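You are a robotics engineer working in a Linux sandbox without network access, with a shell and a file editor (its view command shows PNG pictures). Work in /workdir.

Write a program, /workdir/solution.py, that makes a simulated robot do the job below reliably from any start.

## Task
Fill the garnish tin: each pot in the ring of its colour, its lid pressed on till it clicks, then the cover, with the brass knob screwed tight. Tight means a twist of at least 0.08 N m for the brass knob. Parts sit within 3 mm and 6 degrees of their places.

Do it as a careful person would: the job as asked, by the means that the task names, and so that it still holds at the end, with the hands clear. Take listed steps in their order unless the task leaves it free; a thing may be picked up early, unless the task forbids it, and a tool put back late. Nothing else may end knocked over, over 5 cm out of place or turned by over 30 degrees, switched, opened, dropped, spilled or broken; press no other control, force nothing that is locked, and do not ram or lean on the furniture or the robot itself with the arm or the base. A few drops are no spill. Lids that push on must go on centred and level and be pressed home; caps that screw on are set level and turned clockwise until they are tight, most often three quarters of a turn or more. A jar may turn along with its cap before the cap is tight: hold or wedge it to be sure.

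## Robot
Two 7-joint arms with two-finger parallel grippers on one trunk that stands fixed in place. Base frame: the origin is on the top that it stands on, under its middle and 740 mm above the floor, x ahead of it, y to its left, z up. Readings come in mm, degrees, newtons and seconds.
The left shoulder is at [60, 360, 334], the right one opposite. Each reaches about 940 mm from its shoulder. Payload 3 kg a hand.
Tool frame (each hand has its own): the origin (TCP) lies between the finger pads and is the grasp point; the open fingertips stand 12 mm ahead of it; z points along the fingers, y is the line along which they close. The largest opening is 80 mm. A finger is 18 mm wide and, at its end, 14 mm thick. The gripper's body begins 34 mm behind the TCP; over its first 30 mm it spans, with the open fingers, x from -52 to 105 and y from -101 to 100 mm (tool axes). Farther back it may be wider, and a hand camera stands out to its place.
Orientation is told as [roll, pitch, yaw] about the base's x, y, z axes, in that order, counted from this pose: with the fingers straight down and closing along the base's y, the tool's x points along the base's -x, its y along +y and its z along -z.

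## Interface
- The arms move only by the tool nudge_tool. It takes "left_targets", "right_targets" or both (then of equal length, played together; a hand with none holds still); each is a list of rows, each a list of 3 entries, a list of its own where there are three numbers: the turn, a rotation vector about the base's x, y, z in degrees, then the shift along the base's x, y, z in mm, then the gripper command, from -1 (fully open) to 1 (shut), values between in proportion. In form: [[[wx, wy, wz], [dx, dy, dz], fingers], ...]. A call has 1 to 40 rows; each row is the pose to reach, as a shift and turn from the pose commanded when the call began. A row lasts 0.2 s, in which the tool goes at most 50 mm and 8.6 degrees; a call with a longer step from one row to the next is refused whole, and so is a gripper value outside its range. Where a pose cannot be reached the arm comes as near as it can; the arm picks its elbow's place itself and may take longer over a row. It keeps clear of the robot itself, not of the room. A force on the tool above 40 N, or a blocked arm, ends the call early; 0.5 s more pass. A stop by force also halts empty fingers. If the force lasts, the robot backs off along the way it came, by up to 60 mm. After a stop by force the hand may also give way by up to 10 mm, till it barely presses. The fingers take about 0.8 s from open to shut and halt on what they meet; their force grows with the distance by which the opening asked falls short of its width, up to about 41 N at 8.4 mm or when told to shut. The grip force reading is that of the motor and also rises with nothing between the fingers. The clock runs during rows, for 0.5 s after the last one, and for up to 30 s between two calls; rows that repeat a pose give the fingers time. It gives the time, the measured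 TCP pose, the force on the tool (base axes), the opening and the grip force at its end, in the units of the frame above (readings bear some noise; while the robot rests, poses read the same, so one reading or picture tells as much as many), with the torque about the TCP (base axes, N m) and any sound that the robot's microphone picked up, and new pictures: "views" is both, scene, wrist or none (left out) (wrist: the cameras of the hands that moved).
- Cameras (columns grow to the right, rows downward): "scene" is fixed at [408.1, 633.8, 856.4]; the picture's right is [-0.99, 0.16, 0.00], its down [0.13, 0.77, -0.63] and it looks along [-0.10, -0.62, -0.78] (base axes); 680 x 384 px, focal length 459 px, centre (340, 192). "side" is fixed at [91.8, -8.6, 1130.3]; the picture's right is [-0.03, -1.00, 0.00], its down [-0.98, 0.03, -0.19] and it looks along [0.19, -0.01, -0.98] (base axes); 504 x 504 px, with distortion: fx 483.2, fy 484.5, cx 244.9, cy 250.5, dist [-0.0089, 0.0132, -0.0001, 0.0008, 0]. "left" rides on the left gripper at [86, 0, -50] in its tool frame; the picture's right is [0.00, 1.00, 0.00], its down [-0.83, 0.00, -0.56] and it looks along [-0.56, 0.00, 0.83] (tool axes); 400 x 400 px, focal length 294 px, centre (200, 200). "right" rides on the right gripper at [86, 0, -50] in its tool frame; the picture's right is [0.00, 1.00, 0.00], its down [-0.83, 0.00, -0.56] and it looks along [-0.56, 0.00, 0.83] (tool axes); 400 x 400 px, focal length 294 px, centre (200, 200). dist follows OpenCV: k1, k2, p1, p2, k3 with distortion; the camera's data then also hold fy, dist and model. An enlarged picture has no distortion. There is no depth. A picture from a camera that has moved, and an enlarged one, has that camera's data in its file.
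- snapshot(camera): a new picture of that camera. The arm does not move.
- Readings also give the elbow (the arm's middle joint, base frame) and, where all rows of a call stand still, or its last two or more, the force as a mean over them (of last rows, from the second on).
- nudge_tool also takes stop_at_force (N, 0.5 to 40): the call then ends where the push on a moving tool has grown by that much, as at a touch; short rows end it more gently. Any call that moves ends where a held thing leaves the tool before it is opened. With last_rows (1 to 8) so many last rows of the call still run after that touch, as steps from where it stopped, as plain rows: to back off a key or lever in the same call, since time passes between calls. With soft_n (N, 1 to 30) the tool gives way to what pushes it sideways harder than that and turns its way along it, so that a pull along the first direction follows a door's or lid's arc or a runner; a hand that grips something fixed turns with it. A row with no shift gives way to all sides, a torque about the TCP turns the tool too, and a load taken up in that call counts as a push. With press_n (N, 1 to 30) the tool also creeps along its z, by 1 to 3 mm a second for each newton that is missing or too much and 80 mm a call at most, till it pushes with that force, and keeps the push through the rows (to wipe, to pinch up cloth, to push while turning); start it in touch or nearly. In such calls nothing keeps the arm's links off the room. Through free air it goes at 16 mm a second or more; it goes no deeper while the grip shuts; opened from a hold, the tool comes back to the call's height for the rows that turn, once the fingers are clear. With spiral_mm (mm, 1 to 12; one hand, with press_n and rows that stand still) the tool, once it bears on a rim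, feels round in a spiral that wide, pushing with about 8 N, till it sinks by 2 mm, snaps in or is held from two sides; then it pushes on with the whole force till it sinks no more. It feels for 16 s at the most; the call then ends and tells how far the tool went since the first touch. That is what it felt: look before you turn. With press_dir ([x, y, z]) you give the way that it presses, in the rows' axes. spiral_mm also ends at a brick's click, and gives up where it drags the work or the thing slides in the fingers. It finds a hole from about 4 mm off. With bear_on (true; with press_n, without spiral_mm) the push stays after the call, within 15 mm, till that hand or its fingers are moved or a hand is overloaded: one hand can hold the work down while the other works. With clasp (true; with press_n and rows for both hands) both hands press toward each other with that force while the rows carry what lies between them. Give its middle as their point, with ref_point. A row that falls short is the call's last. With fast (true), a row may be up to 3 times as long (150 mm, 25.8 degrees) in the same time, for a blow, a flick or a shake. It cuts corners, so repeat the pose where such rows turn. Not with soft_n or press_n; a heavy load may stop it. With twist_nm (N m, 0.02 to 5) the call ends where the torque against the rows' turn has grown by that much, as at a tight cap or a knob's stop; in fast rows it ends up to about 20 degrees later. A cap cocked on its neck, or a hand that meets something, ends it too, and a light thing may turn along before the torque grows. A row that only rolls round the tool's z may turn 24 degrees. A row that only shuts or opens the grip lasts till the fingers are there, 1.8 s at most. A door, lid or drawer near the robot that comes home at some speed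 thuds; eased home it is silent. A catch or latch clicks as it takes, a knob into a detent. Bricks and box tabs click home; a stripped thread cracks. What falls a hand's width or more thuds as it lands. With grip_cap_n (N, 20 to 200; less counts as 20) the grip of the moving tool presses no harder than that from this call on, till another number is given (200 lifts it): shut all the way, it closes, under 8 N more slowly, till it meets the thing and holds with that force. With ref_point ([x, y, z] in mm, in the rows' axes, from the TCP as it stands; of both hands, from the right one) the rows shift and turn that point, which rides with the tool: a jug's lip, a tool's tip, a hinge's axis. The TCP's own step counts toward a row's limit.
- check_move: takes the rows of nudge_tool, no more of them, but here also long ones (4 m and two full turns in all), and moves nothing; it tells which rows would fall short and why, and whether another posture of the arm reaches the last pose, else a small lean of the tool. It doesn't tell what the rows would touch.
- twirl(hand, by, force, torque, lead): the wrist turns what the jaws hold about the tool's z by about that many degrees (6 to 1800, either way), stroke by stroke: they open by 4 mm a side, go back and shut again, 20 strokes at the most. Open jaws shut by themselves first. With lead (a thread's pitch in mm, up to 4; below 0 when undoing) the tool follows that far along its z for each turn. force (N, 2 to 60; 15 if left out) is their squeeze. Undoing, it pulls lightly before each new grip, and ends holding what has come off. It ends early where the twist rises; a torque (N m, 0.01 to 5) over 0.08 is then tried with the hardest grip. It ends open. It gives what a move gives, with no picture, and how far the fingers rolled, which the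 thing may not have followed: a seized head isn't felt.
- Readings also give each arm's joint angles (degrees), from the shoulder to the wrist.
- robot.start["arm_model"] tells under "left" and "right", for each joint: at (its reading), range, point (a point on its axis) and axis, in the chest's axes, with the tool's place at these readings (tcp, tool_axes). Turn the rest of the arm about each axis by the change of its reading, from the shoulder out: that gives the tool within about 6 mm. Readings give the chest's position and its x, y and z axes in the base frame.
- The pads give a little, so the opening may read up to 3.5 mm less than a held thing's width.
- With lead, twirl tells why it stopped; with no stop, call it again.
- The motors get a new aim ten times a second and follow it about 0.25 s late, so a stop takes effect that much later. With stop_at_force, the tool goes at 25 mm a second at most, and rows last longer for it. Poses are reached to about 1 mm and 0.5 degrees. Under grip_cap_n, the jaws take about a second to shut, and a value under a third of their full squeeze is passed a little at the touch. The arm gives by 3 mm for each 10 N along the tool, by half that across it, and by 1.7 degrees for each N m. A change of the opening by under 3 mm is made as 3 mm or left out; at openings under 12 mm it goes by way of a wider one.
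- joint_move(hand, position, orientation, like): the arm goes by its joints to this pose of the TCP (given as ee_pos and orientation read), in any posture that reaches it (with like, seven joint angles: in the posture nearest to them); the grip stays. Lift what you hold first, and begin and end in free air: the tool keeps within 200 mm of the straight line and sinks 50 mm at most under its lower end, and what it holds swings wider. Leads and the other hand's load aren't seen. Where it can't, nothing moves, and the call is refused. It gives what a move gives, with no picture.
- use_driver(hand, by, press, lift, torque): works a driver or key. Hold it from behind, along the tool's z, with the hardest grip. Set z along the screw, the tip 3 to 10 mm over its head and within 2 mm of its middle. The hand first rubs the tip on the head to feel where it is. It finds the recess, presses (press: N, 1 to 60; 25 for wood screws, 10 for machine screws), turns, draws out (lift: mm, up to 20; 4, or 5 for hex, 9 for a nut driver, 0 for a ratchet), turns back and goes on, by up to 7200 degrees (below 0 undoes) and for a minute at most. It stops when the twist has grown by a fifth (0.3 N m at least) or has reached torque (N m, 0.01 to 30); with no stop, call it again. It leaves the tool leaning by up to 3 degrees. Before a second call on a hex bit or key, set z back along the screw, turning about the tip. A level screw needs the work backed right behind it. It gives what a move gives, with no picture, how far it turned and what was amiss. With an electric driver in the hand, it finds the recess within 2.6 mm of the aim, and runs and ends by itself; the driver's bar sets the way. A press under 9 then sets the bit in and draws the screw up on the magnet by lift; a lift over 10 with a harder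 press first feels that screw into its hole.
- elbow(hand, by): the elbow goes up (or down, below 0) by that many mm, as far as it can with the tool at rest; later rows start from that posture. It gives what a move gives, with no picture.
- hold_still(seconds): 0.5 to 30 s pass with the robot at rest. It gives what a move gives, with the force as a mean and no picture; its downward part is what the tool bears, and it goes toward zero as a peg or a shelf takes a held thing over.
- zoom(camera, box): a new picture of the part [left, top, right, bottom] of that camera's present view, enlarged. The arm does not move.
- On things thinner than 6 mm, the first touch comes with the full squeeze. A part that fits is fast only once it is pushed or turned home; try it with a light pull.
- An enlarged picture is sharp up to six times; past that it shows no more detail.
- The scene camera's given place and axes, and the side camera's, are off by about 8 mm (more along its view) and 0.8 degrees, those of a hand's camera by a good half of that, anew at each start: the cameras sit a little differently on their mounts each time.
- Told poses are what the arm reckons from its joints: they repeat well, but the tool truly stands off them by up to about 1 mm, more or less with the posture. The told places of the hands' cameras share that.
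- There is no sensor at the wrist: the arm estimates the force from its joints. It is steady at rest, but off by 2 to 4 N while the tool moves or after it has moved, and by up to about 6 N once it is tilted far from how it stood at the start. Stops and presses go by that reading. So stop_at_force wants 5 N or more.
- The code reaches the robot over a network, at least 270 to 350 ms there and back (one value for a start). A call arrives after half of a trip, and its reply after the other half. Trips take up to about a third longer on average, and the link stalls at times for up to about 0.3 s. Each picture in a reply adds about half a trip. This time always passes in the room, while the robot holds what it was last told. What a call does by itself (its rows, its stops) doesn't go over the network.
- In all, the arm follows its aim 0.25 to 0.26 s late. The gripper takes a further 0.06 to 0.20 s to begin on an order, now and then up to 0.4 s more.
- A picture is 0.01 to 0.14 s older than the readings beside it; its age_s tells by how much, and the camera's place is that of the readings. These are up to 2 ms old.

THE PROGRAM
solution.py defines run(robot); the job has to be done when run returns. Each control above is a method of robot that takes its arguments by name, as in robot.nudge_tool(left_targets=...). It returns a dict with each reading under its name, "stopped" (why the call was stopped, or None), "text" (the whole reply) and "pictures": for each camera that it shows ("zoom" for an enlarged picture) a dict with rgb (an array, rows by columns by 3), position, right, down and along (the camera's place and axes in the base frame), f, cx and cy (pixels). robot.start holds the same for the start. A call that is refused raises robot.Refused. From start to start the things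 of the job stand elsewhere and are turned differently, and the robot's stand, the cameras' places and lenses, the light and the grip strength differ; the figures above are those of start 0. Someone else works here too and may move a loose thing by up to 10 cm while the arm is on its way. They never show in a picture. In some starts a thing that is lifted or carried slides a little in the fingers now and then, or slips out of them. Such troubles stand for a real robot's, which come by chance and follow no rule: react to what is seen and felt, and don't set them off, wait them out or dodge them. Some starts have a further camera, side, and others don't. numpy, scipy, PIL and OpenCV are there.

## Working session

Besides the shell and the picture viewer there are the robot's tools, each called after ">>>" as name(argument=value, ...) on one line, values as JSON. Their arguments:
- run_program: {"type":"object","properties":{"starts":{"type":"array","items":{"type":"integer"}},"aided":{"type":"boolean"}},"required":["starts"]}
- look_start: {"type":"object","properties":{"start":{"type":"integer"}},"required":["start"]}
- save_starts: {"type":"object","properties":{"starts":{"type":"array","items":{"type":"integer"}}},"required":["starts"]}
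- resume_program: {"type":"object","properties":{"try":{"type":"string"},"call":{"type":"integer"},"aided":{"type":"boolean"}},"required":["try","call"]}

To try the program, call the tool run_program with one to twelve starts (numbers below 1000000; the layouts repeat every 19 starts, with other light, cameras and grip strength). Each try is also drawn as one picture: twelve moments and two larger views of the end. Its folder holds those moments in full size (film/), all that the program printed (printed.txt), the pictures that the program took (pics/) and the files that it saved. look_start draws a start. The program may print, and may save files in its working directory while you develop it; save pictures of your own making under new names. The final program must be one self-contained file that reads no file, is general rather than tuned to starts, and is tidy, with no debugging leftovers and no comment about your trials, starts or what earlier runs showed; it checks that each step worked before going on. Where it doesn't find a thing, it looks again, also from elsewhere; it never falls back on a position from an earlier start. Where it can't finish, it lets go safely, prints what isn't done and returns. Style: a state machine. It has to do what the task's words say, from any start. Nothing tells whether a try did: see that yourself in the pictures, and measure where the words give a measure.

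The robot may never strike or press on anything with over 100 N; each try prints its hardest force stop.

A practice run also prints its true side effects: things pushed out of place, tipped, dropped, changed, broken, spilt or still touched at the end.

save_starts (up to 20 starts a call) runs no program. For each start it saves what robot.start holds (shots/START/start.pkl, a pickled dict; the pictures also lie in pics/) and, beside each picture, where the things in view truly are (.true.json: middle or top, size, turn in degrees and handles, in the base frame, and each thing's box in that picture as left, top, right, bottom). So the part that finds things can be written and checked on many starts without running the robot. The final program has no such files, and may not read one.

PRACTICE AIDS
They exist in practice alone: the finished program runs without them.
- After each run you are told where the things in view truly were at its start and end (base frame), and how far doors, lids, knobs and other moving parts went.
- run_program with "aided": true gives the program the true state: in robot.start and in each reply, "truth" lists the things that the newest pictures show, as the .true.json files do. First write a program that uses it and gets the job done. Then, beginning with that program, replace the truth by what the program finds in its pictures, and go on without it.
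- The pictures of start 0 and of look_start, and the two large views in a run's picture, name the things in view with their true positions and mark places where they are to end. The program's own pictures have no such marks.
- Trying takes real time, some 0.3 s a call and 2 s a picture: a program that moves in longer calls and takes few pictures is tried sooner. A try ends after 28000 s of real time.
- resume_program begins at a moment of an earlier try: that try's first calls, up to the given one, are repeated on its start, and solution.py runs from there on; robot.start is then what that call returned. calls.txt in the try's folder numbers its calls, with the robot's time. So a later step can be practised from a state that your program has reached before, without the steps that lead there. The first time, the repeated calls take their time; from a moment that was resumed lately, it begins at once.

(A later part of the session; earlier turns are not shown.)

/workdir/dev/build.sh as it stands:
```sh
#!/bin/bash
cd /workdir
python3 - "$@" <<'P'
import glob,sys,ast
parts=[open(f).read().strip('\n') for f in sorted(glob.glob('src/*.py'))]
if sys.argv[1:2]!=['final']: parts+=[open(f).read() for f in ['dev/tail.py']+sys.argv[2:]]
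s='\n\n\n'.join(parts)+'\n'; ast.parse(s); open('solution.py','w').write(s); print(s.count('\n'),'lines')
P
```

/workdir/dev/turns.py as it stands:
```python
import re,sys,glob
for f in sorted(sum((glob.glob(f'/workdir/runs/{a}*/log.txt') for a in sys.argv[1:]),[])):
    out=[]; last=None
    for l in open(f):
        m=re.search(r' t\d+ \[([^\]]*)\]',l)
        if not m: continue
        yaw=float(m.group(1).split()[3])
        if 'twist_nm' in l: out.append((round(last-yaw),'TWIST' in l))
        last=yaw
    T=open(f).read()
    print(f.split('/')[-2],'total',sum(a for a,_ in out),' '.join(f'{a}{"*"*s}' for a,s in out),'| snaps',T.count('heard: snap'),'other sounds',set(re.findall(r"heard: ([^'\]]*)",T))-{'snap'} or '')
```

```bash
cd /workdir; cat src/45_close.py src/47_fallen.py
```

```text
# ---------------------------------------------------------------------------- close looks

LEAST_MATCH = 0.2
# The round edges that each thing shows: radius, height over its foot, and which half shows
# (1: away from the camera, -1: toward it, 0: all round).
EDGES = {
    "tin": [(100.0, 60.0, 0), (96.8, 60.0, 0)],
    "ring": [(28.2, 10.0, 1), (28.3, 5.0, -1), (24.7, 8.0, 1), (24.7, 9.3, -1)],
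    "pot": [(24.3, 36.6, 0), (22.5, 36.5, 0), (23.7, 2.0, -1)],
    "lid": [(27.0, 9.5, 1), (27.2, 7.0, -1), (7.0, 20.0, 0), (5.7, 10.5, -1)],
    "cover": [(11.1, 24.3, 0), (10.6, 13.0, -1), (88.8, 13.0, 0), (104.3, 13.5, 0)],
    "knob": [(15.0, 23.0, 1), (15.0, 12.0, -1), (15.0, 23.0, -1)],
}


def outline(view, kind, foot):
    """Points on the edges of a thing whose foot is at that place, and the edges' directions."""
    away = bearing(foot[:2] - view.camera()[0][:2])
    points, tangents = [], []
    for radius, z, side in EDGES[kind]:
        span = 70.0 if side else 180.0
        angles = away + 90 * (1 - side) + np.linspace(-span, span, int(span / 4), endpoint=bool(side))
        points.append(foot + at_level(radius * heading(angles), z))
        tangents.append(at_level(heading(angles + 90), 0.0))
    return np.concatenate(points), np.concatenate(tangents)


def edge_match(view, points, tangents, shifts):
    """For each shift of an outline: the share of it that lies along edges in the picture."""
    scores = []
    for some in np.array_split(shifts, 1 + len(shifts) // 2000):
        moved = points + some[:, None]
        double = 2 * np.radians(bearing(view.project(moved + tangents) - view.project(moved)))
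        edges = view.sample(view.edges, moved)
        along = -edges[..., 0] * np.cos(double) - edges[..., 1] * np.sin(double)
        scores.append(along.sum(1) / (edges[..., 2].sum(1) + 0.1 * len(points)))
    return np.concatenate(scores)


def locate(view, kind, guess, foot, reach):
    """Where a thing stands, within reach of the guess, and how well it shows there."""
    for half, step in ((reach, 0.7), (1.0, 0.2)):
        patch = Patch(np.zeros(2), half, step)
        shifts = at_level(patch.xy, 0.0).reshape(-1, 3)
        scores = edge_match(view, *outline(view, kind, np.r_[guess, foot]), shifts)
        shift, score = patch.peak(scores.reshape(patch.xy.shape[:2]))
        guess = guess + shift
    return guess, score


def locate_tin(view, tin, shown, reach):
    """The tin as [x, y, turn] and how well it shows; `shown` is the top thing at each ring."""
    centre, score = locate(view, "tin", tin[:2], 0.0, reach)
    turns = tin[2] + np.arange(-20.0, 20.1, 0.5)
    places = np.array([ring_centres(np.r_[centre, turn]) for turn in turns])
    fit = 0.0
    for ring in range(1, 7):
        nominal = places[len(turns) // 2, ring]
        edges = outline(view, shown[ring], np.r_[nominal, SEAT[shown[ring]]])
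        fit = fit + edge_match(view, *edges, at_level(places[:, ring] - nominal, 0.0))
    return np.r_[centre, turns[fit.argmax()]], score


def hide_load(view, kind, pose):
    """Leave the part that the upright hand holds out of the view."""
    shape = SHAPES[kind]
    rim = pose[:2] + (shape.radius + 1.5) * heading(np.arange(0, 360, 15))
    view.hide_hull(np.vstack([at_level(rim, pose[2] - shape.grip_z + z) for z in (0.0, EDGES[kind][0][1])]))


def load_slide(view, kind, foot):
    """How far a held part has slid down in the fingers; `foot` is where its foot should be."""
    slides = np.arange(-2.0, 14.0, 0.25)
    scores = edge_match(view, *outline(view, kind, foot), np.outer(slides, [0.0, 0.0, -1.0]))
    return slides[scores.argmax()] if scores.max() > 0.75 * LEAST_MATCH else 0.0


# ---------------------------------------------------------------------------- fallen parts

BRASS = (0.15, -0.75)
# How much of a part's score does not depend on its colour, and how well its outline has to fit.
COLOUR_BLIND = {"pot": 0.3, "lid": 0.8, "cover": 1.0, "knob": 0.3}
LEAST_FIT = {"pot": 0.2, "lid": 0.17, "cover": 0.14, "knob": 0.16}
MOUTH_GRAIN = 0.9


def likeness(view, thing):
    """For each pixel: how much it looks like that thing; of a lid only the dark stem shows."""
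    if thing.kind == "lid":
        size = view.focal / 220.0
        dip = cv2.GaussianBlur(view.green, (0, 0), 11 * size) - cv2.GaussianBlur(view.green, (0, 0), 2 * size)
        return np.clip(2 * dip, 0, 1) * view.open
    hue = cv2.GaussianBlur(chroma(view.image), (0, 0), 1.0)
    shade = np.array(BRASS if thing.kind == "knob" else COLOURS.get(thing.colour, COLOURS["white"]))
    nearest = shade * np.clip(hue @ shade / (shade @ shade), 0.8, 1.5)[..., None]
    return np.exp(-0.5 * (norm(hue - nearest) / 0.2) ** 2).astype(np.float32) * view.open


def body_match(view, layers, kind, feet, axes):
    """For each placing of a thing: how well each cylinder's outline lies along edges, and how much is in view."""
    place, frame = view.camera()
    feet, axes = ((feet - place) @ frame).astype(np.float32), (axes @ frame).astype(np.float32)
    level = -(feet * axes).sum(1, keepdims=True)
    toward = -feet - level * axes
    across = norm(toward)[:, None] + 1e-6
    u = toward / across
    basis = np.stack([feet, axes, u, np.cross(axes, u)], 2)
    cos, sin = heading(np.arange(11.25, 360, 22.5)).T.astype(np.float32)
    matches = []
    for radius, low, high in BODIES[kind]:
        graze = np.minimum(radius / across, 1)
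        side = np.sqrt(1 - graze ** 2) * np.repeat(np.float32([-1, 1]), 4)
        along = np.tile(np.linspace(low, high, 9, dtype=np.float32)[1::2], 2)
        points = np.zeros((len(feet), 4, 40), np.float32)
        points[:, 0], points[:, 1] = 1, np.r_[np.full(16, low), np.full(16, high), along]
        points[:, 2:, :32] = radius * np.tile([cos, sin], 2)
        points[:, 2, 32:], points[:, 3, 32:] = radius * graze, radius * side
        steps = np.zeros((4, 40), np.float32)
        steps[2:, :32], steps[1, 32:] = radius * np.pi / 8 * np.tile([-sin, cos], 2), (high - low) / 4
        shows = np.hstack([(level < low) | (cos > graze), (level > high) | (cos > graze), side != 0])
        (x, y, z), (dx, dy, dz) = np.moveaxis(basis @ points, 1, 0), np.moveaxis(basis @ steps, 1, 0)
        z = np.maximum(z, 20)
        x, y = x / z, y / z
        dx, dy = dx - x * dz, dy - y * dz
        length = np.hypot(dx, dy) + 1e-6
        column, row = (np.float32(view.focal) * w + np.float32(c) for w, c in zip((x, y), view.middle))
        seen = cv2.remap(layers, column, row, cv2.INTER_LINEAR)
        response = (seen[..., 0] * (dy * dy - dx * dx) - seen[..., 1] * 2 * dx * dy) / length
        total = (length * shows).sum(1)
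        matches.append([(response * shows).sum(1) / total, (seen[..., 2] * length * shows).sum(1) / total])
    return np.moveaxis(matches, 1, 0)


def hide_outline(view, kind, foot):
    """Leave the edges of a known thing out of the view."""
    points, tangents = outline(view, kind, foot)
    half = 0.075 * norm(points[:, :2] - foot[:2])[:, None] * tangents
    if view.depth(foot) > 60:
        dashes = view.project(np.stack([points - half, points + half], 1))
        cv2.polylines(view.open, dashes.astype(np.int32), False, 0, 4)
        vars(view).pop("edges", None)
    if kind == "lid":
        view.hide([foot + [0.0, 0.0, 15.0]], [9.0])


def hide_furniture(view, room):
    """Leave out of the view all that does not lie against the table."""
    pixels = np.moveaxis(np.indices(view.open.shape)[::-1], 0, -1)
    view.open *= room.on_table(view.on_level(pixels, 0.0))


def grain(views, foot, axis):
    """How rough the top of a pot so placed looks beside the pictures' noise; the garnish is, the bottom is not."""
    middle = foot + 35.0 * axis
    disc = middle + Patch(np.zeros(2), 11.0, 1.0).xy @ square_to(axis)
    evidence = []
    for view in views:
        detail = norm(cv2.GaussianBlur(view.image, (0, 0), 0.8) - cv2.GaussianBlur(view.image, (0, 0), 1.8))
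        shown = max(unit(view.camera()[0] - middle) @ axis - 0.35, 0) * view.sample(view.open, disc).mean()
        roughness = np.log(np.median(view.sample(detail, disc)) / np.percentile(detail, 25) + 0.1)
        evidence.append((shown * (roughness - MOUTH_GRAIN), shown))
    return pooled(evidence, 0.1)


class Seeker:
    """Finds a part that may lie any way round, by stirring and sifting a swarm of guesses.

    A guess is an axis and a heart: the middle of the last of the part's cylinders."""
    ROUNDS = ((3000, 3.0), (2000, 2.5), (1000, 2.0), (600, 1.5), (400, 1.2), (200, 0.9), (100, 0.6), (100, 0.3))

    def __init__(self, views, thing, room):
        self.views, self.kind, self.room = views, thing.kind, room
        radius, low, high = BODIES[thing.kind][-1]
        self.heart = (low + high) / 2
        self.extent = np.hypot(thing.shape.radius, self.heart)
        self.likes = [cv2.GaussianBlur(np.dstack([likeness(view, thing), view.open]), (0, 0), radius / 3)
                      for view in views]
        self.girth = min(radius, (high - low) / 2)
        self.random = np.random.default_rng(0)

    def colour(self, hearts):
        return pooled((view.sample(like, hearts.reshape(-1, 100, 3)).reshape(-1, 2).T
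                       for view, like in zip(self.views, self.likes)), 1.0)

    def resting_z(self, axes):
        return lowest_point(self.kind, axes) + self.heart * axes[:, 2]

    def perched(self, hearts):
        return self.room.parts_gap(hearts) < self.extent

    def fit(self, hearts, axes, blur):
        layers = [(view, cv2.GaussianBlur(view.edges, (0, 0), blur)) for view in self.views]
        chunks = np.array_split(np.stack([hearts - self.heart * axes, axes]), 1 + len(axes) // 2000, 1)
        return np.concatenate([pooled((body_match(*layer, self.kind, *chunk) for layer in layers), 1.5).mean(0)
                               for chunk in chunks])

    def score(self, hearts, axes, blur):
        over = hearts[:, 2] - self.resting_z(axes)
        borne = (over > -3) & ((over < 3) | self.perched(hearts)) & self.room.on_table(hearts[:, :2])
        apart = self.room.solid_gap(hearts) > self.girth - 4 - 2 * blur
        return self.fit(hearts, axes, blur) * (COLOUR_BLIND[self.kind] + self.colour(hearts)) * (borne & apart)

    def first_guesses(self, xy, reach, count=150000):
        hearts = np.r_[xy, 50.0] + self.random.uniform(-1, 1, (5 * count, 3)) * [reach, reach, 45.0]
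        weight = np.concatenate([(self.colour(some) ** 3 + 0.003) * ((some[:, 2] < 30) | self.perched(some))
                                 for some in np.split(hearts, 15)])
        hearts = hearts[self.random.choice(len(hearts), count, p=weight / weight.sum())]
        axes = unit(self.random.normal(0, 1, (count, 3)))
        hearts[:, 2] = np.maximum(hearts[:, 2] * self.perched(hearts), self.resting_z(axes))
        return hearts, axes

    def find(self, xy, reach):
        """The part's foot and axis, within reach of xy, and how well outline and colour fit there."""
        hearts, axes = self.first_guesses(xy, reach)
        for keep, blur in self.ROUNDS:
            order = np.argsort(-self.score(hearts, axes, blur))
            niches = np.c_[hearts / (2.5 * blur), axes * 4 / blur].round()[order]
            best = np.resize(order[np.sort(np.unique(niches, axis=0, return_index=True)[1])], keep)
            stir = blur * self.random.normal(0, 1, (2, 16, keep, 3))
            stir[:, 0] = 0.0
            hearts = (hearts[best] + stir[0]).reshape(-1, 3)
            axes = unit(axes[best] + stir[1] / max(BODIES[self.kind][0][0], 15)).reshape(-1, 3)
            axes[-keep:] *= -1
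        best = self.score(hearts, axes, 0.3).argmax()
        heart, axis = hearts[best], axes[best]
        colour = self.colour(np.tile(heart, (100, 1)))[0]
        fit = self.fit(heart[None], axis[None], 0.3)[0] * min(0.7 + 1.5 * colour, 1.0)
        if self.kind == "pot":
            axis = max(axis, -axis, key=lambda way: grain(self.views, heart - self.heart * way, way))
        return heart - self.heart * axis, axis, fit
```

```bash
cd /workdir; dev/build.sh dev
```

```text
2135 lines
```

>>> run_program(starts=[78,73,74,75,95,77,79,80])

```text
start 78: the program ran to its end; ended at 2239 s after 921 calls; force stops 0; side effects: none; picture: runs/027_start78/film.png
truly, at the start (base frame, mm): garnish tin middle [391.0, -226.0, 30.0], turned -81.0 degrees; candied fruit pot middle [109.0, -476.0, 18.0], turned -146.0 degrees; pistachio pot middle [611.0, -508.0, 18.0], turned 116.0 degrees; coconut pot middle [392.0, -658.0, 18.0], turned -133.0 degrees; raisin pot middle [344.0, -533.0, 18.0], turned -25.0 degrees; cashew pot middle [490.0, -518.0, 18.0], turned -48.0 degrees; almond pot middle [304.0, -441.0, 18.0], turned 89.0 degrees; rose petal pot middle [395.0, -444.0, 18.0], turned -27.0 degrees; tin cover middle [395.0, 46.0, 18.0], turned -89.0 degrees; pot lid middle [140.0, 43.0, 10.0], turned 8.0 degrees; pot lid middle [204.0, -76.0, 10.0], turned 170.0 degrees; pot lid middle [146.0, -185.0, 10.0], turned -158.0 degrees; pot lid middle [219.0, -433.0, 10.0], turned 164.0 degrees; pot lid middle [38.0, -161.0, 10.0], turned -135.0 degrees; pot lid middle [487.0, -417.0, 10.0], turned -167.0 degrees; pot lid middle [256.0, -559.0, 10.0], turned -168.0 degrees
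truly, at the end (base frame, mm): garnish tin middle [391.0, -221.0, 30.0], turned -85.0 degrees; candied fruit pot middle [391.0, -221.0, 22.0], turned -95.0 degrees; pistachio pot middle [397.0, -287.0, 22.0], turned -14.0 degrees; coconut pot middle [447.0, -548.0, 24.0], turned 180.0 degrees; raisin pot middle [445.0, -183.0, 22.0], turned -62.0 degrees; cashew pot middle [386.0, -155.0, 22.0], turned -73.0 degrees; almond pot middle [304.0, -441.0, 18.0], turned 89.0 degrees; rose petal pot middle [395.0, -444.0, 18.0], turned -27.0 degrees; tin cover middle [395.0, 46.0, 18.0], turned -89.0 degrees; pot lid middle [140.0, 43.0, 10.0], turned 8.0 degrees; pot lid middle [204.0, -76.0, 10.0], turned 170.0 degrees; pot lid middle [146.0, -185.0, 10.0], turned -158.0 degrees; pot lid middle [219.0, -433.0, 10.0], turned 164.0 degrees; pot lid middle [38.0, -161.0, 10.0], turned -135.0 degrees; pot lid middle [487.0, -417.0, 10.0], turned -167.0 degrees; pot lid middle [256.0, -559.0, 10.0], turned -168.0 degrees
Trouble: the part slipped out of the fingers.
Trouble: the part slipped out of the fingers.
Trouble: the part slipped out of the fingers.
Not done: 3 pot, 7 lid, 1 cover, 1 knob, tightening the knob.

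start 73: the program ran to its end; ended at 1249 s after 596 calls; force stops 0; side effects: none; picture: runs/027_start73/film.png
truly, at the start (base frame, mm): garnish tin middle [372.0, -30.0, 30.0], turned -86.0 degrees; candied fruit pot middle [567.0, -393.0, 18.0], turned 6.0 degrees; pistachio pot middle [501.0, -181.0, 18.0], turned 88.0 degrees; coconut pot middle [422.0, -236.0, 18.0], turned -102.0 degrees; raisin pot middle [449.0, -372.0, 18.0], turned 3.0 degrees; cashew pot middle [221.0, -310.0, 18.0], turned 109.0 degrees; almond pot middle [147.0, -217.0, 18.0], turned -14.0 degrees; rose petal pot middle [334.0, -282.0, 18.0], turned 53.0 degrees; tin cover middle [409.0, 244.0, 18.0], turned -88.0 degrees; pot lid middle [215.0, 297.0, 10.0], turned 176.0 degrees; pot lid middle [73.0, 225.0, 10.0], turned 43.0 degrees; pot lid middle [85.0, -93.0, 10.0], turned 127.0 degrees; pot lid middle [248.0, 121.0, 10.0], turned 180.0 degrees; pot lid middle [204.0, -69.0, 10.0], turned 117.0 degrees; pot lid middle [162.0, 55.0, 10.0], turned 148.0 degrees; pot lid middle [237.0, -400.0, 10.0], turned 16.0 degrees
truly, at the end (base frame, mm): garnish tin middle [373.0, -31.0, 30.0], turned -86.0 degrees; candied fruit pot middle [373.0, -31.0, 22.0], turned -50.0 degrees; pistachio pot middle [377.0, -98.0, 22.0], turned 17.0 degrees; coconut pot middle [433.0, -60.0, 22.0], turned -98.0 degrees; raisin pot middle [427.0, 5.0, 22.0], turned 81.0 degrees; cashew pot middle [367.0, 34.0, 22.0], turned 98.0 degrees; almond pot middle [313.0, -3.0, 22.0], turned -10.0 degrees; rose petal pot middle [318.0, -69.0, 22.0], turned 27.0 degrees; tin cover middle [373.0, -32.0, 68.0], turned 113.0 degrees; pot lid middle [318.0, -69.0, 44.0], turned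 151.0 degrees; pot lid middle [433.0, -60.0, 44.0], turned 62.0 degrees; pot lid middle [313.0, -3.0, 44.0], turned 146.0 degrees; pot lid middle [373.0, -31.0, 44.0], turned 155.0 degrees; pot lid middle [427.0, 5.0, 44.0], turned 136.0 degrees; pot lid middle [367.0, 34.0, 44.0], turned 137.0 degrees; pot lid middle [377.0, -98.0, 44.0], turned 97.0 degrees
The tin is filled, covered and screwed tight.

start 74: the program ran to its end; ended at 1287 s after 595 calls; force stops 0; side effects: none; picture: runs/027_start74/film.png
truly, at the start (base frame, mm): garnish tin middle [399.0, -47.0, 30.0], turned -91.0 degrees; candied fruit pot middle [166.0, -249.0, 18.0], turned 145.0 degrees; pistachio pot middle [183.0, -394.0, 18.0], turned -65.0 degrees; coconut pot middle [475.0, -209.0, 18.0], turned -85.0 degrees; raisin pot middle [494.0, -283.0, 18.0], turned 56.0 degrees; cashew pot middle [538.0, -374.0, 18.0], turned -14.0 degrees; almond pot middle [619.0, -365.0, 18.0], turned -172.0 degrees; rose petal pot middle [370.0, -286.0, 18.0], turned 100.0 degrees; tin cover middle [420.0, 194.0, 18.0], turned -89.0 degrees; pot lid middle [221.0, 282.0, 10.0], turned 148.0 degrees; pot lid middle [125.0, 1.0, 10.0], turned -57.0 degrees; pot lid middle [125.0, -134.0, 10.0], turned 29.0 degrees; pot lid middle [260.0, 137.0, 10.0], turned -149.0 degrees; pot lid middle [236.0, -151.0, 10.0], turned 89.0 degrees; pot lid middle [287.0, -302.0, 10.0], turned 69.0 degrees; pot lid middle [438.0, -389.0, 10.0], turned -36.0 degrees
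truly, at the end (base frame, mm): garnish tin middle [403.0, -47.0, 30.0], turned -92.0 degrees; candied fruit pot middle [403.0, -47.0, 22.0], turned 113.0 degrees; pistachio pot middle [401.0, -114.0, 22.0], turned -81.0 degrees; coconut pot middle [459.0, -83.0, 22.0], turned 107.0 degrees; raisin pot middle [461.0, -17.0, 22.0], turned 54.0 degrees; cashew pot middle [405.0, 19.0, 22.0], turned 28.0 degrees; almond pot middle [347.0, -13.0, 22.0], turned 172.0 degrees; rose petal pot middle [345.0, -79.0, 22.0], turned -111.0 degrees; tin cover middle [403.0, -47.0, 68.0], turned -144.0 degrees; pot lid middle [401.0, -114.0, 44.0], turned 102.0 degrees; pot lid middle [459.0, -83.0, 44.0], turned -103.0 degrees; pot lid middle [345.0, -79.0, 44.0], turned 104.0 degrees; pot lid middle [405.0, 19.0, 44.0], turned 162.0 degrees; pot lid middle [347.0, -13.0, 44.0], turned 87.0 degrees; pot lid middle [461.0, -17.0, 44.0], turned 97.0 degrees; pot lid middle [403.0, -47.0, 44.0], turned 22.0 degrees
Trouble: the pot does not stand where it was.
The tin is filled, covered and screwed tight.

start 75: the program ran to its end; ended at 1144 s after 557 calls; force stops 0; side effects: none; picture: runs/027_start75/film.png
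truly, at the start (base frame, mm): garnish tin middle [404.0, -38.0, 30.0], turned -87.0 degrees; candied fruit pot middle [292.0, -219.0, 18.0], turned -1.0 degrees; pistachio pot middle [631.0, -327.0, 18.0], turned 98.0 degrees; coconut pot middle [475.0, -202.0, 18.0], turned 36.0 degrees; raisin pot middle [300.0, -381.0, 18.0], turned 124.0 degrees; cashew pot middle [363.0, -238.0, 18.0], turned -166.0 degrees; almond pot middle [469.0, -284.0, 18.0], turned 1.0 degrees; rose petal pot middle [193.0, -166.0, 18.0], turned 51.0 degrees; tin cover middle [419.0, 215.0, 18.0], turned -88.0 degrees; pot lid middle [251.0, 214.0, 10.0], turned -60.0 degrees; pot lid middle [77.0, 86.0, 10.0], turned 173.0 degrees; pot lid middle [231.0, 11.0, 10.0], turned 93.0 degrees; pot lid middle [101.0, 223.0, 10.0], turned -98.0 degrees; pot lid middle [12.0, -178.0, 10.0], turned -85.0 degrees; pot lid middle [100.0, -106.0, 10.0], turned 123.0 degrees; pot lid middle [406.0, -367.0, 10.0], turned 94.0 degrees
truly, at the end (base frame, mm): garnish tin middle [408.0, -37.0, 30.0], turned -86.0 degrees; candied fruit pot middle [409.0, -36.0, 22.0], turned -42.0 degrees; pistachio pot middle [413.0, -103.0, 22.0], turned -34.0 degrees; coconut pot middle [468.0, -66.0, 22.0], turned -66.0 degrees; raisin pot middle [463.0, 1.0, 22.0], turned 173.0 degrees; cashew pot middle [403.0, 29.0, 22.0], turned -116.0 degrees; almond pot middle [348.0, -7.0, 22.0], turned -26.0 degrees; rose petal pot middle [352.0, -74.0, 22.0], turned 99.0 degrees; tin cover middle [409.0, -35.0, 68.0], turned -99.0 degrees; pot lid middle [409.0, -36.0, 44.0], turned -86.0 degrees; pot lid middle [413.0, -103.0, 44.0], turned 88.0 degrees; pot lid middle [403.0, 29.0, 44.0], turned 37.0 degrees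; pot lid middle [352.0, -74.0, 44.0], turned -124.0 degrees; pot lid middle [468.0, -66.0, 44.0], turned -50.0 degrees; pot lid middle [348.0, -7.0, 44.0], turned 160.0 degrees; pot lid middle [463.0, 1.0, 44.0], turned 145.0 degrees
The tin is filled, covered and screwed tight.

start 95: the program ran to its end; ended at 1359 s after 598 calls; force stops 0; side effects: none; picture: runs/027_start95/film.png
truly, at the start (base frame, mm): garnish tin middle [370.0, -24.0, 30.0], turned -84.0 degrees; candied fruit pot middle [200.0, -331.0, 18.0], turned 74.0 degrees; pistachio pot middle [180.0, -202.0, 18.0], turned -16.0 degrees; coconut pot middle [593.0, -320.0, 18.0], turned 115.0 degrees; raisin pot middle [426.0, -200.0, 18.0], turned -10.0 degrees; cashew pot middle [399.0, -459.0, 18.0], turned 53.0 degrees; almond pot middle [291.0, -342.0, 18.0], turned 64.0 degrees; rose petal pot middle [71.0, -230.0, 18.0], turned -11.0 degrees; tin cover middle [416.0, 239.0, 18.0], turned -91.0 degrees; pot lid middle [222.0, 328.0, 10.0], turned -170.0 degrees; pot lid middle [256.0, 141.0, 10.0], turned -117.0 degrees; pot lid middle [97.0, 184.0, 10.0], turned 48.0 degrees; pot lid middle [197.0, 36.0, 10.0], turned -116.0 degrees; pot lid middle [149.0, -71.0, 10.0], turned -149.0 degrees; pot lid middle [327.0, -190.0, 10.0], turned 84.0 degrees; pot lid middle [245.0, -426.0, 10.0], turned -108.0 degrees
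truly, at the end (base frame, mm): garnish tin middle [374.0, -22.0, 30.0], turned -85.0 degrees; candied fruit pot middle [374.0, -21.0, 22.0], turned -88.0 degrees; pistachio pot middle [380.0, -87.0, 22.0], turned 19.0 degrees; coconut pot middle [435.0, -49.0, 22.0], turned 44.0 degrees; raisin pot middle [429.0, 16.0, 22.0], turned -95.0 degrees; cashew pot middle [369.0, 44.0, 22.0], turned -166.0 degrees; almond pot middle [315.0, 7.0, 22.0], turned 40.0 degrees; rose petal pot middle [321.0, -60.0, 22.0], turned -32.0 degrees; tin cover middle [375.0, -21.0, 68.0], turned -131.0 degrees; pot lid middle [380.0, -87.0, 44.0], turned 134.0 degrees; pot lid middle [369.0, 44.0, 44.0], turned -127.0 degrees; pot lid middle [321.0, -60.0, 44.0], turned -7.0 degrees; pot lid middle [315.0, 7.0, 44.0], turned -137.0 degrees; pot lid middle [429.0, 16.0, 44.0], turned -113.0 degrees; pot lid middle [374.0, -21.0, 44.0], turned 103.0 degrees; pot lid middle [435.0, -49.0, 44.0], turned -88.0 degrees
Trouble: the part slipped out of the fingers.
The tin is filled, covered and screwed tight.

start 77: the program ran to its end; ended at 1536 s after 691 calls; force stops 1, the hardest at 40 N; side effects: none; picture: runs/027_start77/film.png
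truly, at the start (base frame, mm): garnish tin middle [354.0, 90.0, 30.0], turned -87.0 degrees; candied fruit pot middle [191.0, -280.0, 18.0], turned 133.0 degrees; pistachio pot middle [500.0, -278.0, 18.0], turned 155.0 degrees; coconut pot middle [454.0, -83.0, 18.0], turned -100.0 degrees; raisin pot middle [565.0, -179.0, 18.0], turned 137.0 degrees; cashew pot middle [430.0, -172.0, 18.0], turned -96.0 degrees; almond pot middle [314.0, -254.0, 18.0], turned -94.0 degrees; rose petal pot middle [276.0, -325.0, 18.0], turned -2.0 degrees; tin cover middle [403.0, 325.0, 18.0], turned -90.0 degrees; pot lid middle [154.0, 239.0, 10.0], turned 148.0 degrees; pot lid middle [175.0, 118.0, 10.0], turned -51.0 degrees; pot lid middle [224.0, 452.0, 10.0], turned -172.0 degrees; pot lid middle [246.0, 328.0, 10.0], turned 77.0 degrees; pot lid middle [258.0, -73.0, 10.0], turned 154.0 degrees; pot lid middle [116.0, -46.0, 10.0], turned -161.0 degrees; pot lid middle [120.0, -167.0, 10.0], turned 77.0 degrees
truly, at the end (base frame, mm): garnish tin middle [356.0, 92.0, 30.0], turned -88.0 degrees; candied fruit pot middle [357.0, 92.0, 22.0], turned 169.0 degrees; pistachio pot middle [359.0, 26.0, 22.0], turned -51.0 degrees; coconut pot middle [415.0, 62.0, 22.0], turned -22.0 degrees; raisin pot middle [413.0, 127.0, 22.0], turned 138.0 degrees; cashew pot middle [354.0, 157.0, 22.0], turned 176.0 degrees; almond pot middle [299.0, 123.0, 22.0], turned -154.0 degrees; rose petal pot middle [301.0, 56.0, 22.0], turned 44.0 degrees; tin cover middle [357.0, 93.0, 68.0], turned -114.0 degrees; pot lid middle [301.0, 56.0, 44.0], turned -17.0 degrees; pot lid middle [357.0, 92.0, 44.0], turned -78.0 degrees; pot lid middle [415.0, 62.0, 44.0], turned 88.0 degrees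; pot lid middle [299.0, 123.0, 44.0], turned -99.0 degrees; pot lid middle [413.0, 127.0, 44.0], turned 172.0 degrees; pot lid middle [359.0, 26.0, 44.0], turned -85.0 degrees; pot lid middle [354.0, 157.0, 44.0], turned 139.0 degrees
Trouble: the part slipped out of the fingers.
Trouble: the part slipped out of the fingers.
The tin is filled, covered and screwed tight.

start 79: the program ran to its end; ended at 1299 s after 599 calls; force stops 0; side effects: none; picture: runs/027_start79/film.png
truly, at the start (base frame, mm): garnish tin middle [338.0, 85.0, 30.0], turned -100.0 degrees; candied fruit pot middle [43.0, -146.0, 18.0], turned 105.0 degrees; pistachio pot middle [471.0, -233.0, 18.0], turned 68.0 degrees; coconut pot middle [299.0, -317.0, 18.0], turned 2.0 degrees; raisin pot middle [458.0, -136.0, 18.0], turned -80.0 degrees; cashew pot middle [556.0, -324.0, 18.0], turned -126.0 degrees; almond pot middle [609.0, -221.0, 18.0], turned -5.0 degrees; rose petal pot middle [465.0, -331.0, 18.0], turned -8.0 degrees; tin cover middle [346.0, 367.0, 18.0], turned -90.0 degrees; pot lid middle [189.0, 279.0, 10.0], turned -104.0 degrees; pot lid middle [187.0, 426.0, 10.0], turned -30.0 degrees; pot lid middle [103.0, 102.0, 10.0], turned -6.0 degrees; pot lid middle [348.0, -236.0, 10.0], turned 173.0 degrees; pot lid middle [378.0, -152.0, 10.0], turned 67.0 degrees; pot lid middle [112.0, -62.0, 10.0], turned 92.0 degrees; pot lid middle [214.0, -171.0, 10.0], turned 145.0 degrees
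truly, at the end (base frame, mm): garnish tin middle [339.0, 89.0, 30.0], turned -101.0 degrees; candied fruit pot middle [339.0, 88.0, 22.0], turned 168.0 degrees; pistachio pot middle [327.0, 25.0, 22.0], turned 28.0 degrees; coconut pot middle [390.0, 46.0, 22.0], turned -38.0 degrees; raisin pot middle [402.0, 111.0, 22.0], turned -45.0 degrees; cashew pot middle [351.0, 155.0, 22.0], turned -77.0 degrees; almond pot middle [290.0, 132.0, 22.0], turned 90.0 degrees; rose petal pot middle [277.0, 68.0, 22.0], turned 131.0 degrees; tin cover middle [339.0, 90.0, 68.0], turned -94.0 degrees; pot lid middle [277.0, 68.0, 44.0], turned 65.0 degrees; pot lid middle [390.0, 46.0, 44.0], turned 168.0 degrees; pot lid middle [351.0, 155.0, 44.0], turned 28.0 degrees; pot lid middle [339.0, 88.0, 44.0], turned -149.0 degrees; pot lid middle [402.0, 111.0, 44.0], turned 101.0 degrees; pot lid middle [327.0, 25.0, 44.0], turned 156.0 degrees; pot lid middle [290.0, 132.0, 44.0], turned 133.0 degrees
Trouble: the part slipped out of the fingers.
Trouble: the pot does not stand where it was.
The tin is filled, covered and screwed tight.

start 80: the program ran to its end; ended at 1217 s after 553 calls; force stops 0; side effects: none; picture: runs/027_start80/film.png
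truly, at the start (base frame, mm): garnish tin middle [413.0, -28.0, 30.0], turned -94.0 degrees; candied fruit pot middle [229.0, 62.0, 18.0], turned -13.0 degrees; pistachio pot middle [387.0, -468.0, 18.0], turned -35.0 degrees; coconut pot middle [451.0, -280.0, 18.0], turned -115.0 degrees; raisin pot middle [622.0, -331.0, 18.0], turned 156.0 degrees; cashew pot middle [438.0, -371.0, 18.0], turned 163.0 degrees; almond pot middle [251.0, -247.0, 18.0], turned 71.0 degrees; rose petal pot middle [394.0, -194.0, 18.0], turned -168.0 degrees; tin cover middle [403.0, 206.0, 18.0], turned -87.0 degrees; pot lid middle [40.0, 185.0, 10.0], turned -66.0 degrees; pot lid middle [211.0, 148.0, 10.0], turned 71.0 degrees; pot lid middle [119.0, 100.0, 10.0], turned 86.0 degrees; pot lid middle [141.0, -8.0, 10.0], turned 156.0 degrees; pot lid middle [200.0, -112.0, 10.0], turned -57.0 degrees; pot lid middle [67.0, -197.0, 10.0], turned -89.0 degrees; pot lid middle [150.0, -254.0, 10.0], turned 49.0 degrees
truly, at the end (base frame, mm): garnish tin middle [413.0, -28.0, 30.0], turned -94.0 degrees; candied fruit pot middle [413.0, -29.0, 22.0], turned -17.0 degrees; pistachio pot middle [409.0, -94.0, 22.0], turned -83.0 degrees; coconut pot middle [468.0, -64.0, 22.0], turned 77.0 degrees; raisin pot middle [472.0, 2.0, 22.0], turned 92.0 degrees; cashew pot middle [418.0, 38.0, 22.0], turned 99.0 degrees; almond pot middle [357.0, 9.0, 22.0], turned -23.0 degrees; rose petal pot middle [353.0, -56.0, 22.0], turned -81.0 degrees; tin cover middle [413.0, -29.0, 68.0], turned -166.0 degrees; pot lid middle [468.0, -64.0, 44.0], turned -100.0 degrees; pot lid middle [472.0, 2.0, 44.0], turned 70.0 degrees; pot lid middle [357.0, 9.0, 44.0], turned 34.0 degrees; pot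 lid middle [353.0, -56.0, 44.0], turned 137.0 degrees; pot lid middle [413.0, -29.0, 44.0], turned -28.0 degrees; pot lid middle [418.0, 38.0, 44.0], turned -31.0 degrees; pot lid middle [409.0, -94.0, 44.0], turned 120.0 degrees
Trouble: the part slipped out of the fingers.
The tin is filled, covered and screwed tight.
```

```bash
cd /workdir; python3 dev/turns.py 027; grep -nE "^[A-Z]|  plan|seeker|left the tool|heard" runs/027_start78/log.txt | cut -c1-200 | sed -n 1,200p | grep -vE "GRASP|APPROACH|AIM|SET_IN|CHECK"
```

```text
027_start73 total 2297 270 270 270 269 270 270 270 269 36* 5* 37* 28* 13* 8* 8* 4* | snaps 7 other sounds 
027_start74 total 2208 217* 269 270 270 270 236* 187* 269 182* 11* 19* 4* 4* | snaps 7 other sounds 
027_start75 total 2172 271 90* 270 137* 270 267* 270 119* 28* 269 60* 111* 3* 3* 3* 1* | snaps 7 other sounds 
027_start77 total 2165 270 269 270 270 270 269 270 269 2* 1* 2* 3* | snaps 7 other sounds 
027_start78 total 0  | snaps 0 other sounds 
027_start79 total 2168 269 270 270* 270 270 270 270 269 7* 0* 2* 1* | snaps 7 other sounds 
027_start80 total 2204 270 270 270 270 269 270 269 270 18* 7* 15* 6* | snaps 7 other sounds 
027_start95 total 2184 270 53* 270 270 270 270 269 269 221* 2* 5* 15* 0* | snaps 7 other sounds 
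1:SURVEY [0s]
46:CALIBRATE [57s]
71:TAKE_STOCK [91s]
73:CHOOSE [176s]
74:  plan red pot right grip [ 111. -478.   32.  300.   54.] hover [ 135. -533.] to [ 530. -640.   32.  405.   54.] aside ring 0
90:CARRY [241s]
93:PUT_ASIDE [253s]
98:CHOOSE [263s]
99:  plan red pot right grip [ 530. -640.   30.  330.    0.] hover [ 530. -640.] to [ 392. -226.   34.  279.    0.]  ring 0
116:CARRY [277s]
135:CHOOSE [304s]
136:  plan yellow pot right grip [ 491. -519.   30.  120.    0.] hover [ 491. -519.] to [ 382. -161.   34.   99.    0.]  ring 2
152:CARRY [330s]
171:CHOOSE [356s]
172:  plan purple pot right grip [ 346. -532.   30.   75.    0.] hover [ 346. -532.] to [ 443. -185.   34.   39.    0.]  ring 1
188:CARRY [379s]
213:CHOOSE [456s]
214:  plan green pot right grip [ 610. -509.   30.   45.    0.] hover [ 610. -509.] to [ 397. -288.   34.  -85.    0.]  ring 5
231:CARRY [482s]
250:CHOOSE [505s]
251:  plan white pot right grip [ 392. -659.   30.  240.    0.] hover [ 392. -659.] to [ 451. -250.   34.  335.    0.]  ring 6
267:CARRY [534s]
268:    169 nudge r  t395 [ 396.3 -631.5   79.  -113.7   -0.2] F [-1. -0.  0.] Mz 0.05 op 10.5 q [-36  12  -2 150   1  18  74]  ['stopped in row 6 (right hand): the held thing left the tool']
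269:TROUBLE the part slipped out of the fingers
270:RECOVER [536s]
272:SEARCH [537s]
285:      seeker pot 4 views at [ 396. -632.] 140.0 -> foot [ 389.9 -664.    38.8] axis [-0.04  0.01 -1.  ] lean 178 fit 0.41 5s
295:      seeker pot 6 views at [ 389. -664.] 15.0 -> foot [ 390.  -663.7   38.7] axis [-0.05  0.01 -1.  ] lean 177 fit 0.48 6s
296:CHOOSE [584s]
297:  plan white pot right grip [ 389. -664.   23.  334.  -12.] hover [ 389. -664.] to [ 390. -640.   34.  450.   62.] aside ring 6
308:CARRY [599s]
311:PUT_ASIDE [607s]
316:SEARCH [616s]
331:      seeker pot 4 views at [ 391. -640.] 140.0 -> foot [ 386.2 -651.    24.7] axis [-0.01  1.   -0.01] lean 91 fit 0.43 4s
341:      seeker pot 6 views at [ 386. -633.] 15.0 -> foot [ 385.7 -650.9   24.4] axis [ 0.  1. -0.] lean 90 fit 0.48 6s
342:CHOOSE [659s]
343:  plan white pot right grip [ 386. -632.   27.  270.    0.] hover [ 386. -632.] to [ 390. -630.   43.  450.   70.] aside ring 6
353:CARRY [672s]
356:PUT_ASIDE [683s]
361:SEARCH [693s]
374:      seeker pot 4 views at [ 390. -630.] 140.0 -> foot [ 394.2 -617.7   39. ] axis [-0.03 -0.02 -1.  ] lean 178 fit 0.41 6s
382:      seeker pot 6 views at [ 394. -618.] 15.0 -> foot [ 394.4 -618.    38.8] axis [-0.04 -0.01 -1.  ] lean 178 fit 0.47 6s
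383:CHOOSE [733s]
384:  plan white pot right grip [ 394. -618.   23.   20.  -12.] hover [ 394. -618.] to [ 390. -620.   34.   90.   62.] aside ring 6
394:CARRY [749s]
397:PUT_ASIDE [757s]
402:SEARCH [767s]
415:      seeker pot 4 views at [ 390. -620.] 140.0 -> foot [ 389.9 -631.1   25.3] axis [ 0.01  1.   -0.01] lean 91 fit 0.44 5s
423:      seeker pot 6 views at [ 390. -613.] 15.0 -> foot [ 390.2 -630.9   25.4] axis [-0.01  1.   -0.02] lean 91 fit 0.48 5s
424:CHOOSE [802s]
425:  plan white pot right grip [ 390. -612.   28.  270.    0.] hover [ 390. -612.] to [ 390. -610.   43.  450.   70.] aside ring 6
435:CARRY [814s]
438:PUT_ASIDE [825s]
443:SEARCH [834s]
456:      seeker pot 4 views at [ 389. -610.] 140.0 -> foot [ 388.8 -600.7   39.3] axis [-0.04  0.02 -1.  ] lean 178 fit 0.42 5s
464:      seeker pot 6 views at [ 388. -600.] 15.0 -> foot [ 389.  -600.4   39. ] axis [-0.04  0.   -1.  ] lean 178 fit 0.47 5s
465:CHOOSE [871s]
466:  plan white pot right grip [ 388. -600.   23.  490.  -12.] hover [ 388. -600.] to [ 390. -600.   39.  360.   66.] aside ring 6
476:CARRY [885s]
479:PUT_ASIDE [893s]
484:SEARCH [902s]
497:      seeker pot 4 views at [ 390. -600.] 140.0 -> foot [ 381.4 -596.7   24.5] axis [ 1.   -0.   -0.01] lean 90 fit 0.43 4s
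506:      seeker pot 6 views at [ 400. -597.] 15.0 -> foot [ 381.6 -596.3   24.6] axis [ 1.   -0.01 -0.  ] lean 90 fit 0.47 5s
507:CHOOSE [936s]
508:  plan white pot right grip [ 400. -597.   28.  179.  -24.] hover [ 400. -597.] to [ 470. -560.   26.  -45.   46.] aside ring 6
513:CHOOSE [943s]
514:  plan white pot right grip [ 400. -597.   28.  164.  -12.] hover [ 400. -597.] to [ 470. -560.   30.  -45.   48.] aside ring 6
519:CHOOSE [951s]
520:  plan white pot right grip [ 400. -597.   28.  194.   12.] hover [ 400. -597.] to [ 400. -600.   45.  450.   72.] aside ring 6
526:CHOOSE [959s]
527:  plan white pot right grip [ 400. -597.   28.  149.  -24.] hover [ 400. -597.] to [ 470. -560.   29.  -45.   50.] aside ring 6
533:CHOOSE [968s]
534:  plan white pot right grip [ 400. -597.   28.   -1.   34.] hover [ 400. -597.] to [ 470. -560.   29.  180.  -24.] aside ring 6
545:CARRY [979s]
548:PUT_ASIDE [990s]
553:SEARCH [1000s]
566:      seeker pot 4 views at [ 470. -560.] 140.0 -> foot [ 475.7 -560.2   39. ] axis [-0.04 -0.01 -1.  ] lean 178 fit 0.41 4s
576:      seeker pot 6 views at [ 475. -560.] 15.0 -> foot [ 475.7 -560.    38.8] axis [-0.04 -0.01 -1.  ] lean 177 fit 0.46 5s
577:CHOOSE [1037s]
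578:  plan white pot right grip [ 475. -560.   23.   -2.  -12.] hover [ 475. -560.] to [ 470. -560.   34.   90.   62.] aside ring 6
588:CARRY [1050s]
591:PUT_ASIDE [1059s]
596:SEARCH [1070s]
609:      seeker pot 4 views at [ 470. -560.] 140.0 -> foot [ 455.6 -569.5   25.3] axis [-0.01  1.   -0.01] lean 91 fit 0.42 3s
617:      seeker pot 6 views at [ 455. -551.] 15.0 -> foot [ 455.7 -569.6   25. ] axis [-0.01  1.   -0.02] lean 91 fit 0.47 4s
618:CHOOSE [1102s]
619:  plan white pot right grip [ 455. -551.   28.  271.    0.] hover [ 455. -551.] to [ 460. -560.   43.  225.   70.] aside ring 6
629:CARRY [1113s]
631:PUT_ASIDE [1118s]
636:SEARCH [1127s]
650:      seeker pot 4 views at [ 460. -560.] 140.0 -> foot [ 448.  -566.4   39.2] axis [-0.04 -0.01 -1.  ] lean 178 fit 0.41 3s
660:      seeker pot 6 views at [ 447. -566.] 15.0 -> foot [ 448.1 -566.3   39. ] axis [-0.04 -0.01 -1.  ] lean 178 fit 0.47 4s
661:CHOOSE [1162s]
662:  plan white pot right grip [ 447. -567.   23.    5.  -12.] hover [ 447. -567.] to [ 380. -610.   34. -180.   62.] aside ring 6
672:CARRY [1175s]
673:    444 nudge r  t1077 [ 447.  -565.9   74.7    5.4  -12.1] F [1. 0. 2.] Mz 0.06 op 0.0 q [-43  14  18 153  30   4 -62]  ['stopped in row 4 (right hand): the held thing left the tool']
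674:TROUBLE the part slipped out of the fingers
675:RECOVER [1176s]
677:SEARCH [1177s]
690:      seeker pot 4 views at [ 447. -566.] 140.0 -> foot [ 450.  -566.2   38.7] axis [-0.02 -0.04 -1.  ] lean 178 fit 0.41 3s
698:      seeker pot 6 views at [ 450. -567.] 15.0 -> foot [ 449.9 -566.1   38.8] axis [-0.01 -0.04 -1.  ] lean 178 fit 0.46 4s
699:CHOOSE [1209s]
700:  plan white pot right grip [ 450. -567.   23.   71.  -12.] hover [ 450. -567.] to [ 450. -570.   34.   90.   62.] aside ring 6
711:CARRY [1222s]
713:PUT_ASIDE [1228s]
718:SEARCH [1237s]
731:      seeker pot 4 views at [ 450. -570.] 140.0 -> foot [ 445.2 -582.    24.7] axis [-0.01  1.   -0.01] lean 91 fit 0.42 3s
739:      seeker pot 6 views at [ 445. -564.] 15.0 -> foot [ 444.7 -581.6   24.4] axis [-0.    1.   -0.01] lean 90 fit 0.47 4s
740:CHOOSE [1268s]
741:  plan white pot right grip [ 445. -563.   27.  270.    0.] hover [ 445. -563.] to [ 440. -570.   43.  180.   70.] aside ring 6
751:CARRY [1279s]
754:PUT_ASIDE [1287s]
759:SEARCH [1296s]
772:      seeker pot 4 views at [ 440. -570.] 140.0 -> foot [ 424.9 -567.9   38.9] axis [-0.03 -0.05 -1.  ] lean 177 fit 0.42 3s
780:      seeker pot 6 views at [ 424. -569.] 15.0 -> foot [ 424.9 -567.9   39. ] axis [-0.03 -0.03 -1.  ] lean 177 fit 0.47 4s
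781:CHOOSE [1325s]
782:  plan white pot right grip [ 424. -569.   23.  -24.  -12.] hover [ 424. -569.] to [ 430. -570.   37.   90.   64.] aside ring 6
792:CARRY [1337s]
795:PUT_ASIDE [1344s]
800:SEARCH [1353s]
813:      seeker pot 4 views at [ 430. -570.] 140.0 -> foot [ 437.5 -577.2   24.7] axis [-0.01  1.    0.  ] lean 90 fit 0.42 3s
821:      seeker pot 6 views at [ 437. -559.] 15.0 -> foot [ 437.5 -577.2   24.6] axis [-0.  1. -0.] lean 90 fit 0.47 4s
822:CHOOSE [1383s]
823:  plan white pot right grip [ 437. -558.   27.  270.    0.] hover [ 437. -558.] to [ 440. -570.   43.  180.   70.] aside ring 6
833:CARRY [1393s]
836:PUT_ASIDE [1401s]
841:SEARCH [1410s]
854:      seeker pot 4 views at [ 440. -570.] 140.0 -> foot [ 424.2 -574.3   38.6] axis [-0.01 -0.04 -1.  ] lean 177 fit 0.41 3s
862:      seeker pot 6 views at [ 424. -575.] 15.0 -> foot [ 423.7 -574.3   38.8] axis [ 0.02 -0.05 -1.  ] lean 177 fit 0.47 4s
863:CHOOSE [1438s]
864:  plan white pot right grip [ 424. -575.   23.  106.  -12.] hover [ 424. -575.] to [ 420. -580.   34.    0.   62.] aside ring 6
874:CARRY [1449s]
875:    580 nudge r  t1403 [ 381.4 -550.6  110.1   64.7   17.1] F [ 1. -1.  2.] Mz -0.24 op 0.0 q [-24   0  -5 158 -42  26 -55]  ['stopped in row 13 (right hand): the held thing left the tool']
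876:TROUBLE the part slipped out of the fingers
877:RECOVER [1452s]
879:SEARCH [1453s]
892:      seeker pot 4 views at [ 381. -551.] 140.0 -> foot [ 304.4 -686.3   36.2] axis [-0.01 -0.02 -1.  ] lean 179 fit 0.44 3s
901:      seeker pot 5 views at [ 304. -687.] 15.0 -> foot [ 304.8 -685.8   36.4] axis [-0.02 -0.02 -1.  ] lean 178 fit 0.50 4s
902:CHOOSE [1484s]
903:  plan white pot right grip [ 304. -686.   21. -104.  -12.] hover [ 304. -686.] to [ 440. -630.   39.   90.   66.] aside ring 6
909:CHOOSE [1494s]
910:  plan white pot right grip [ 304. -686.   21. -119.    0.] hover [ 304. -686.] to [ 360. -640.   37.   90.   64.] aside ring 6
```

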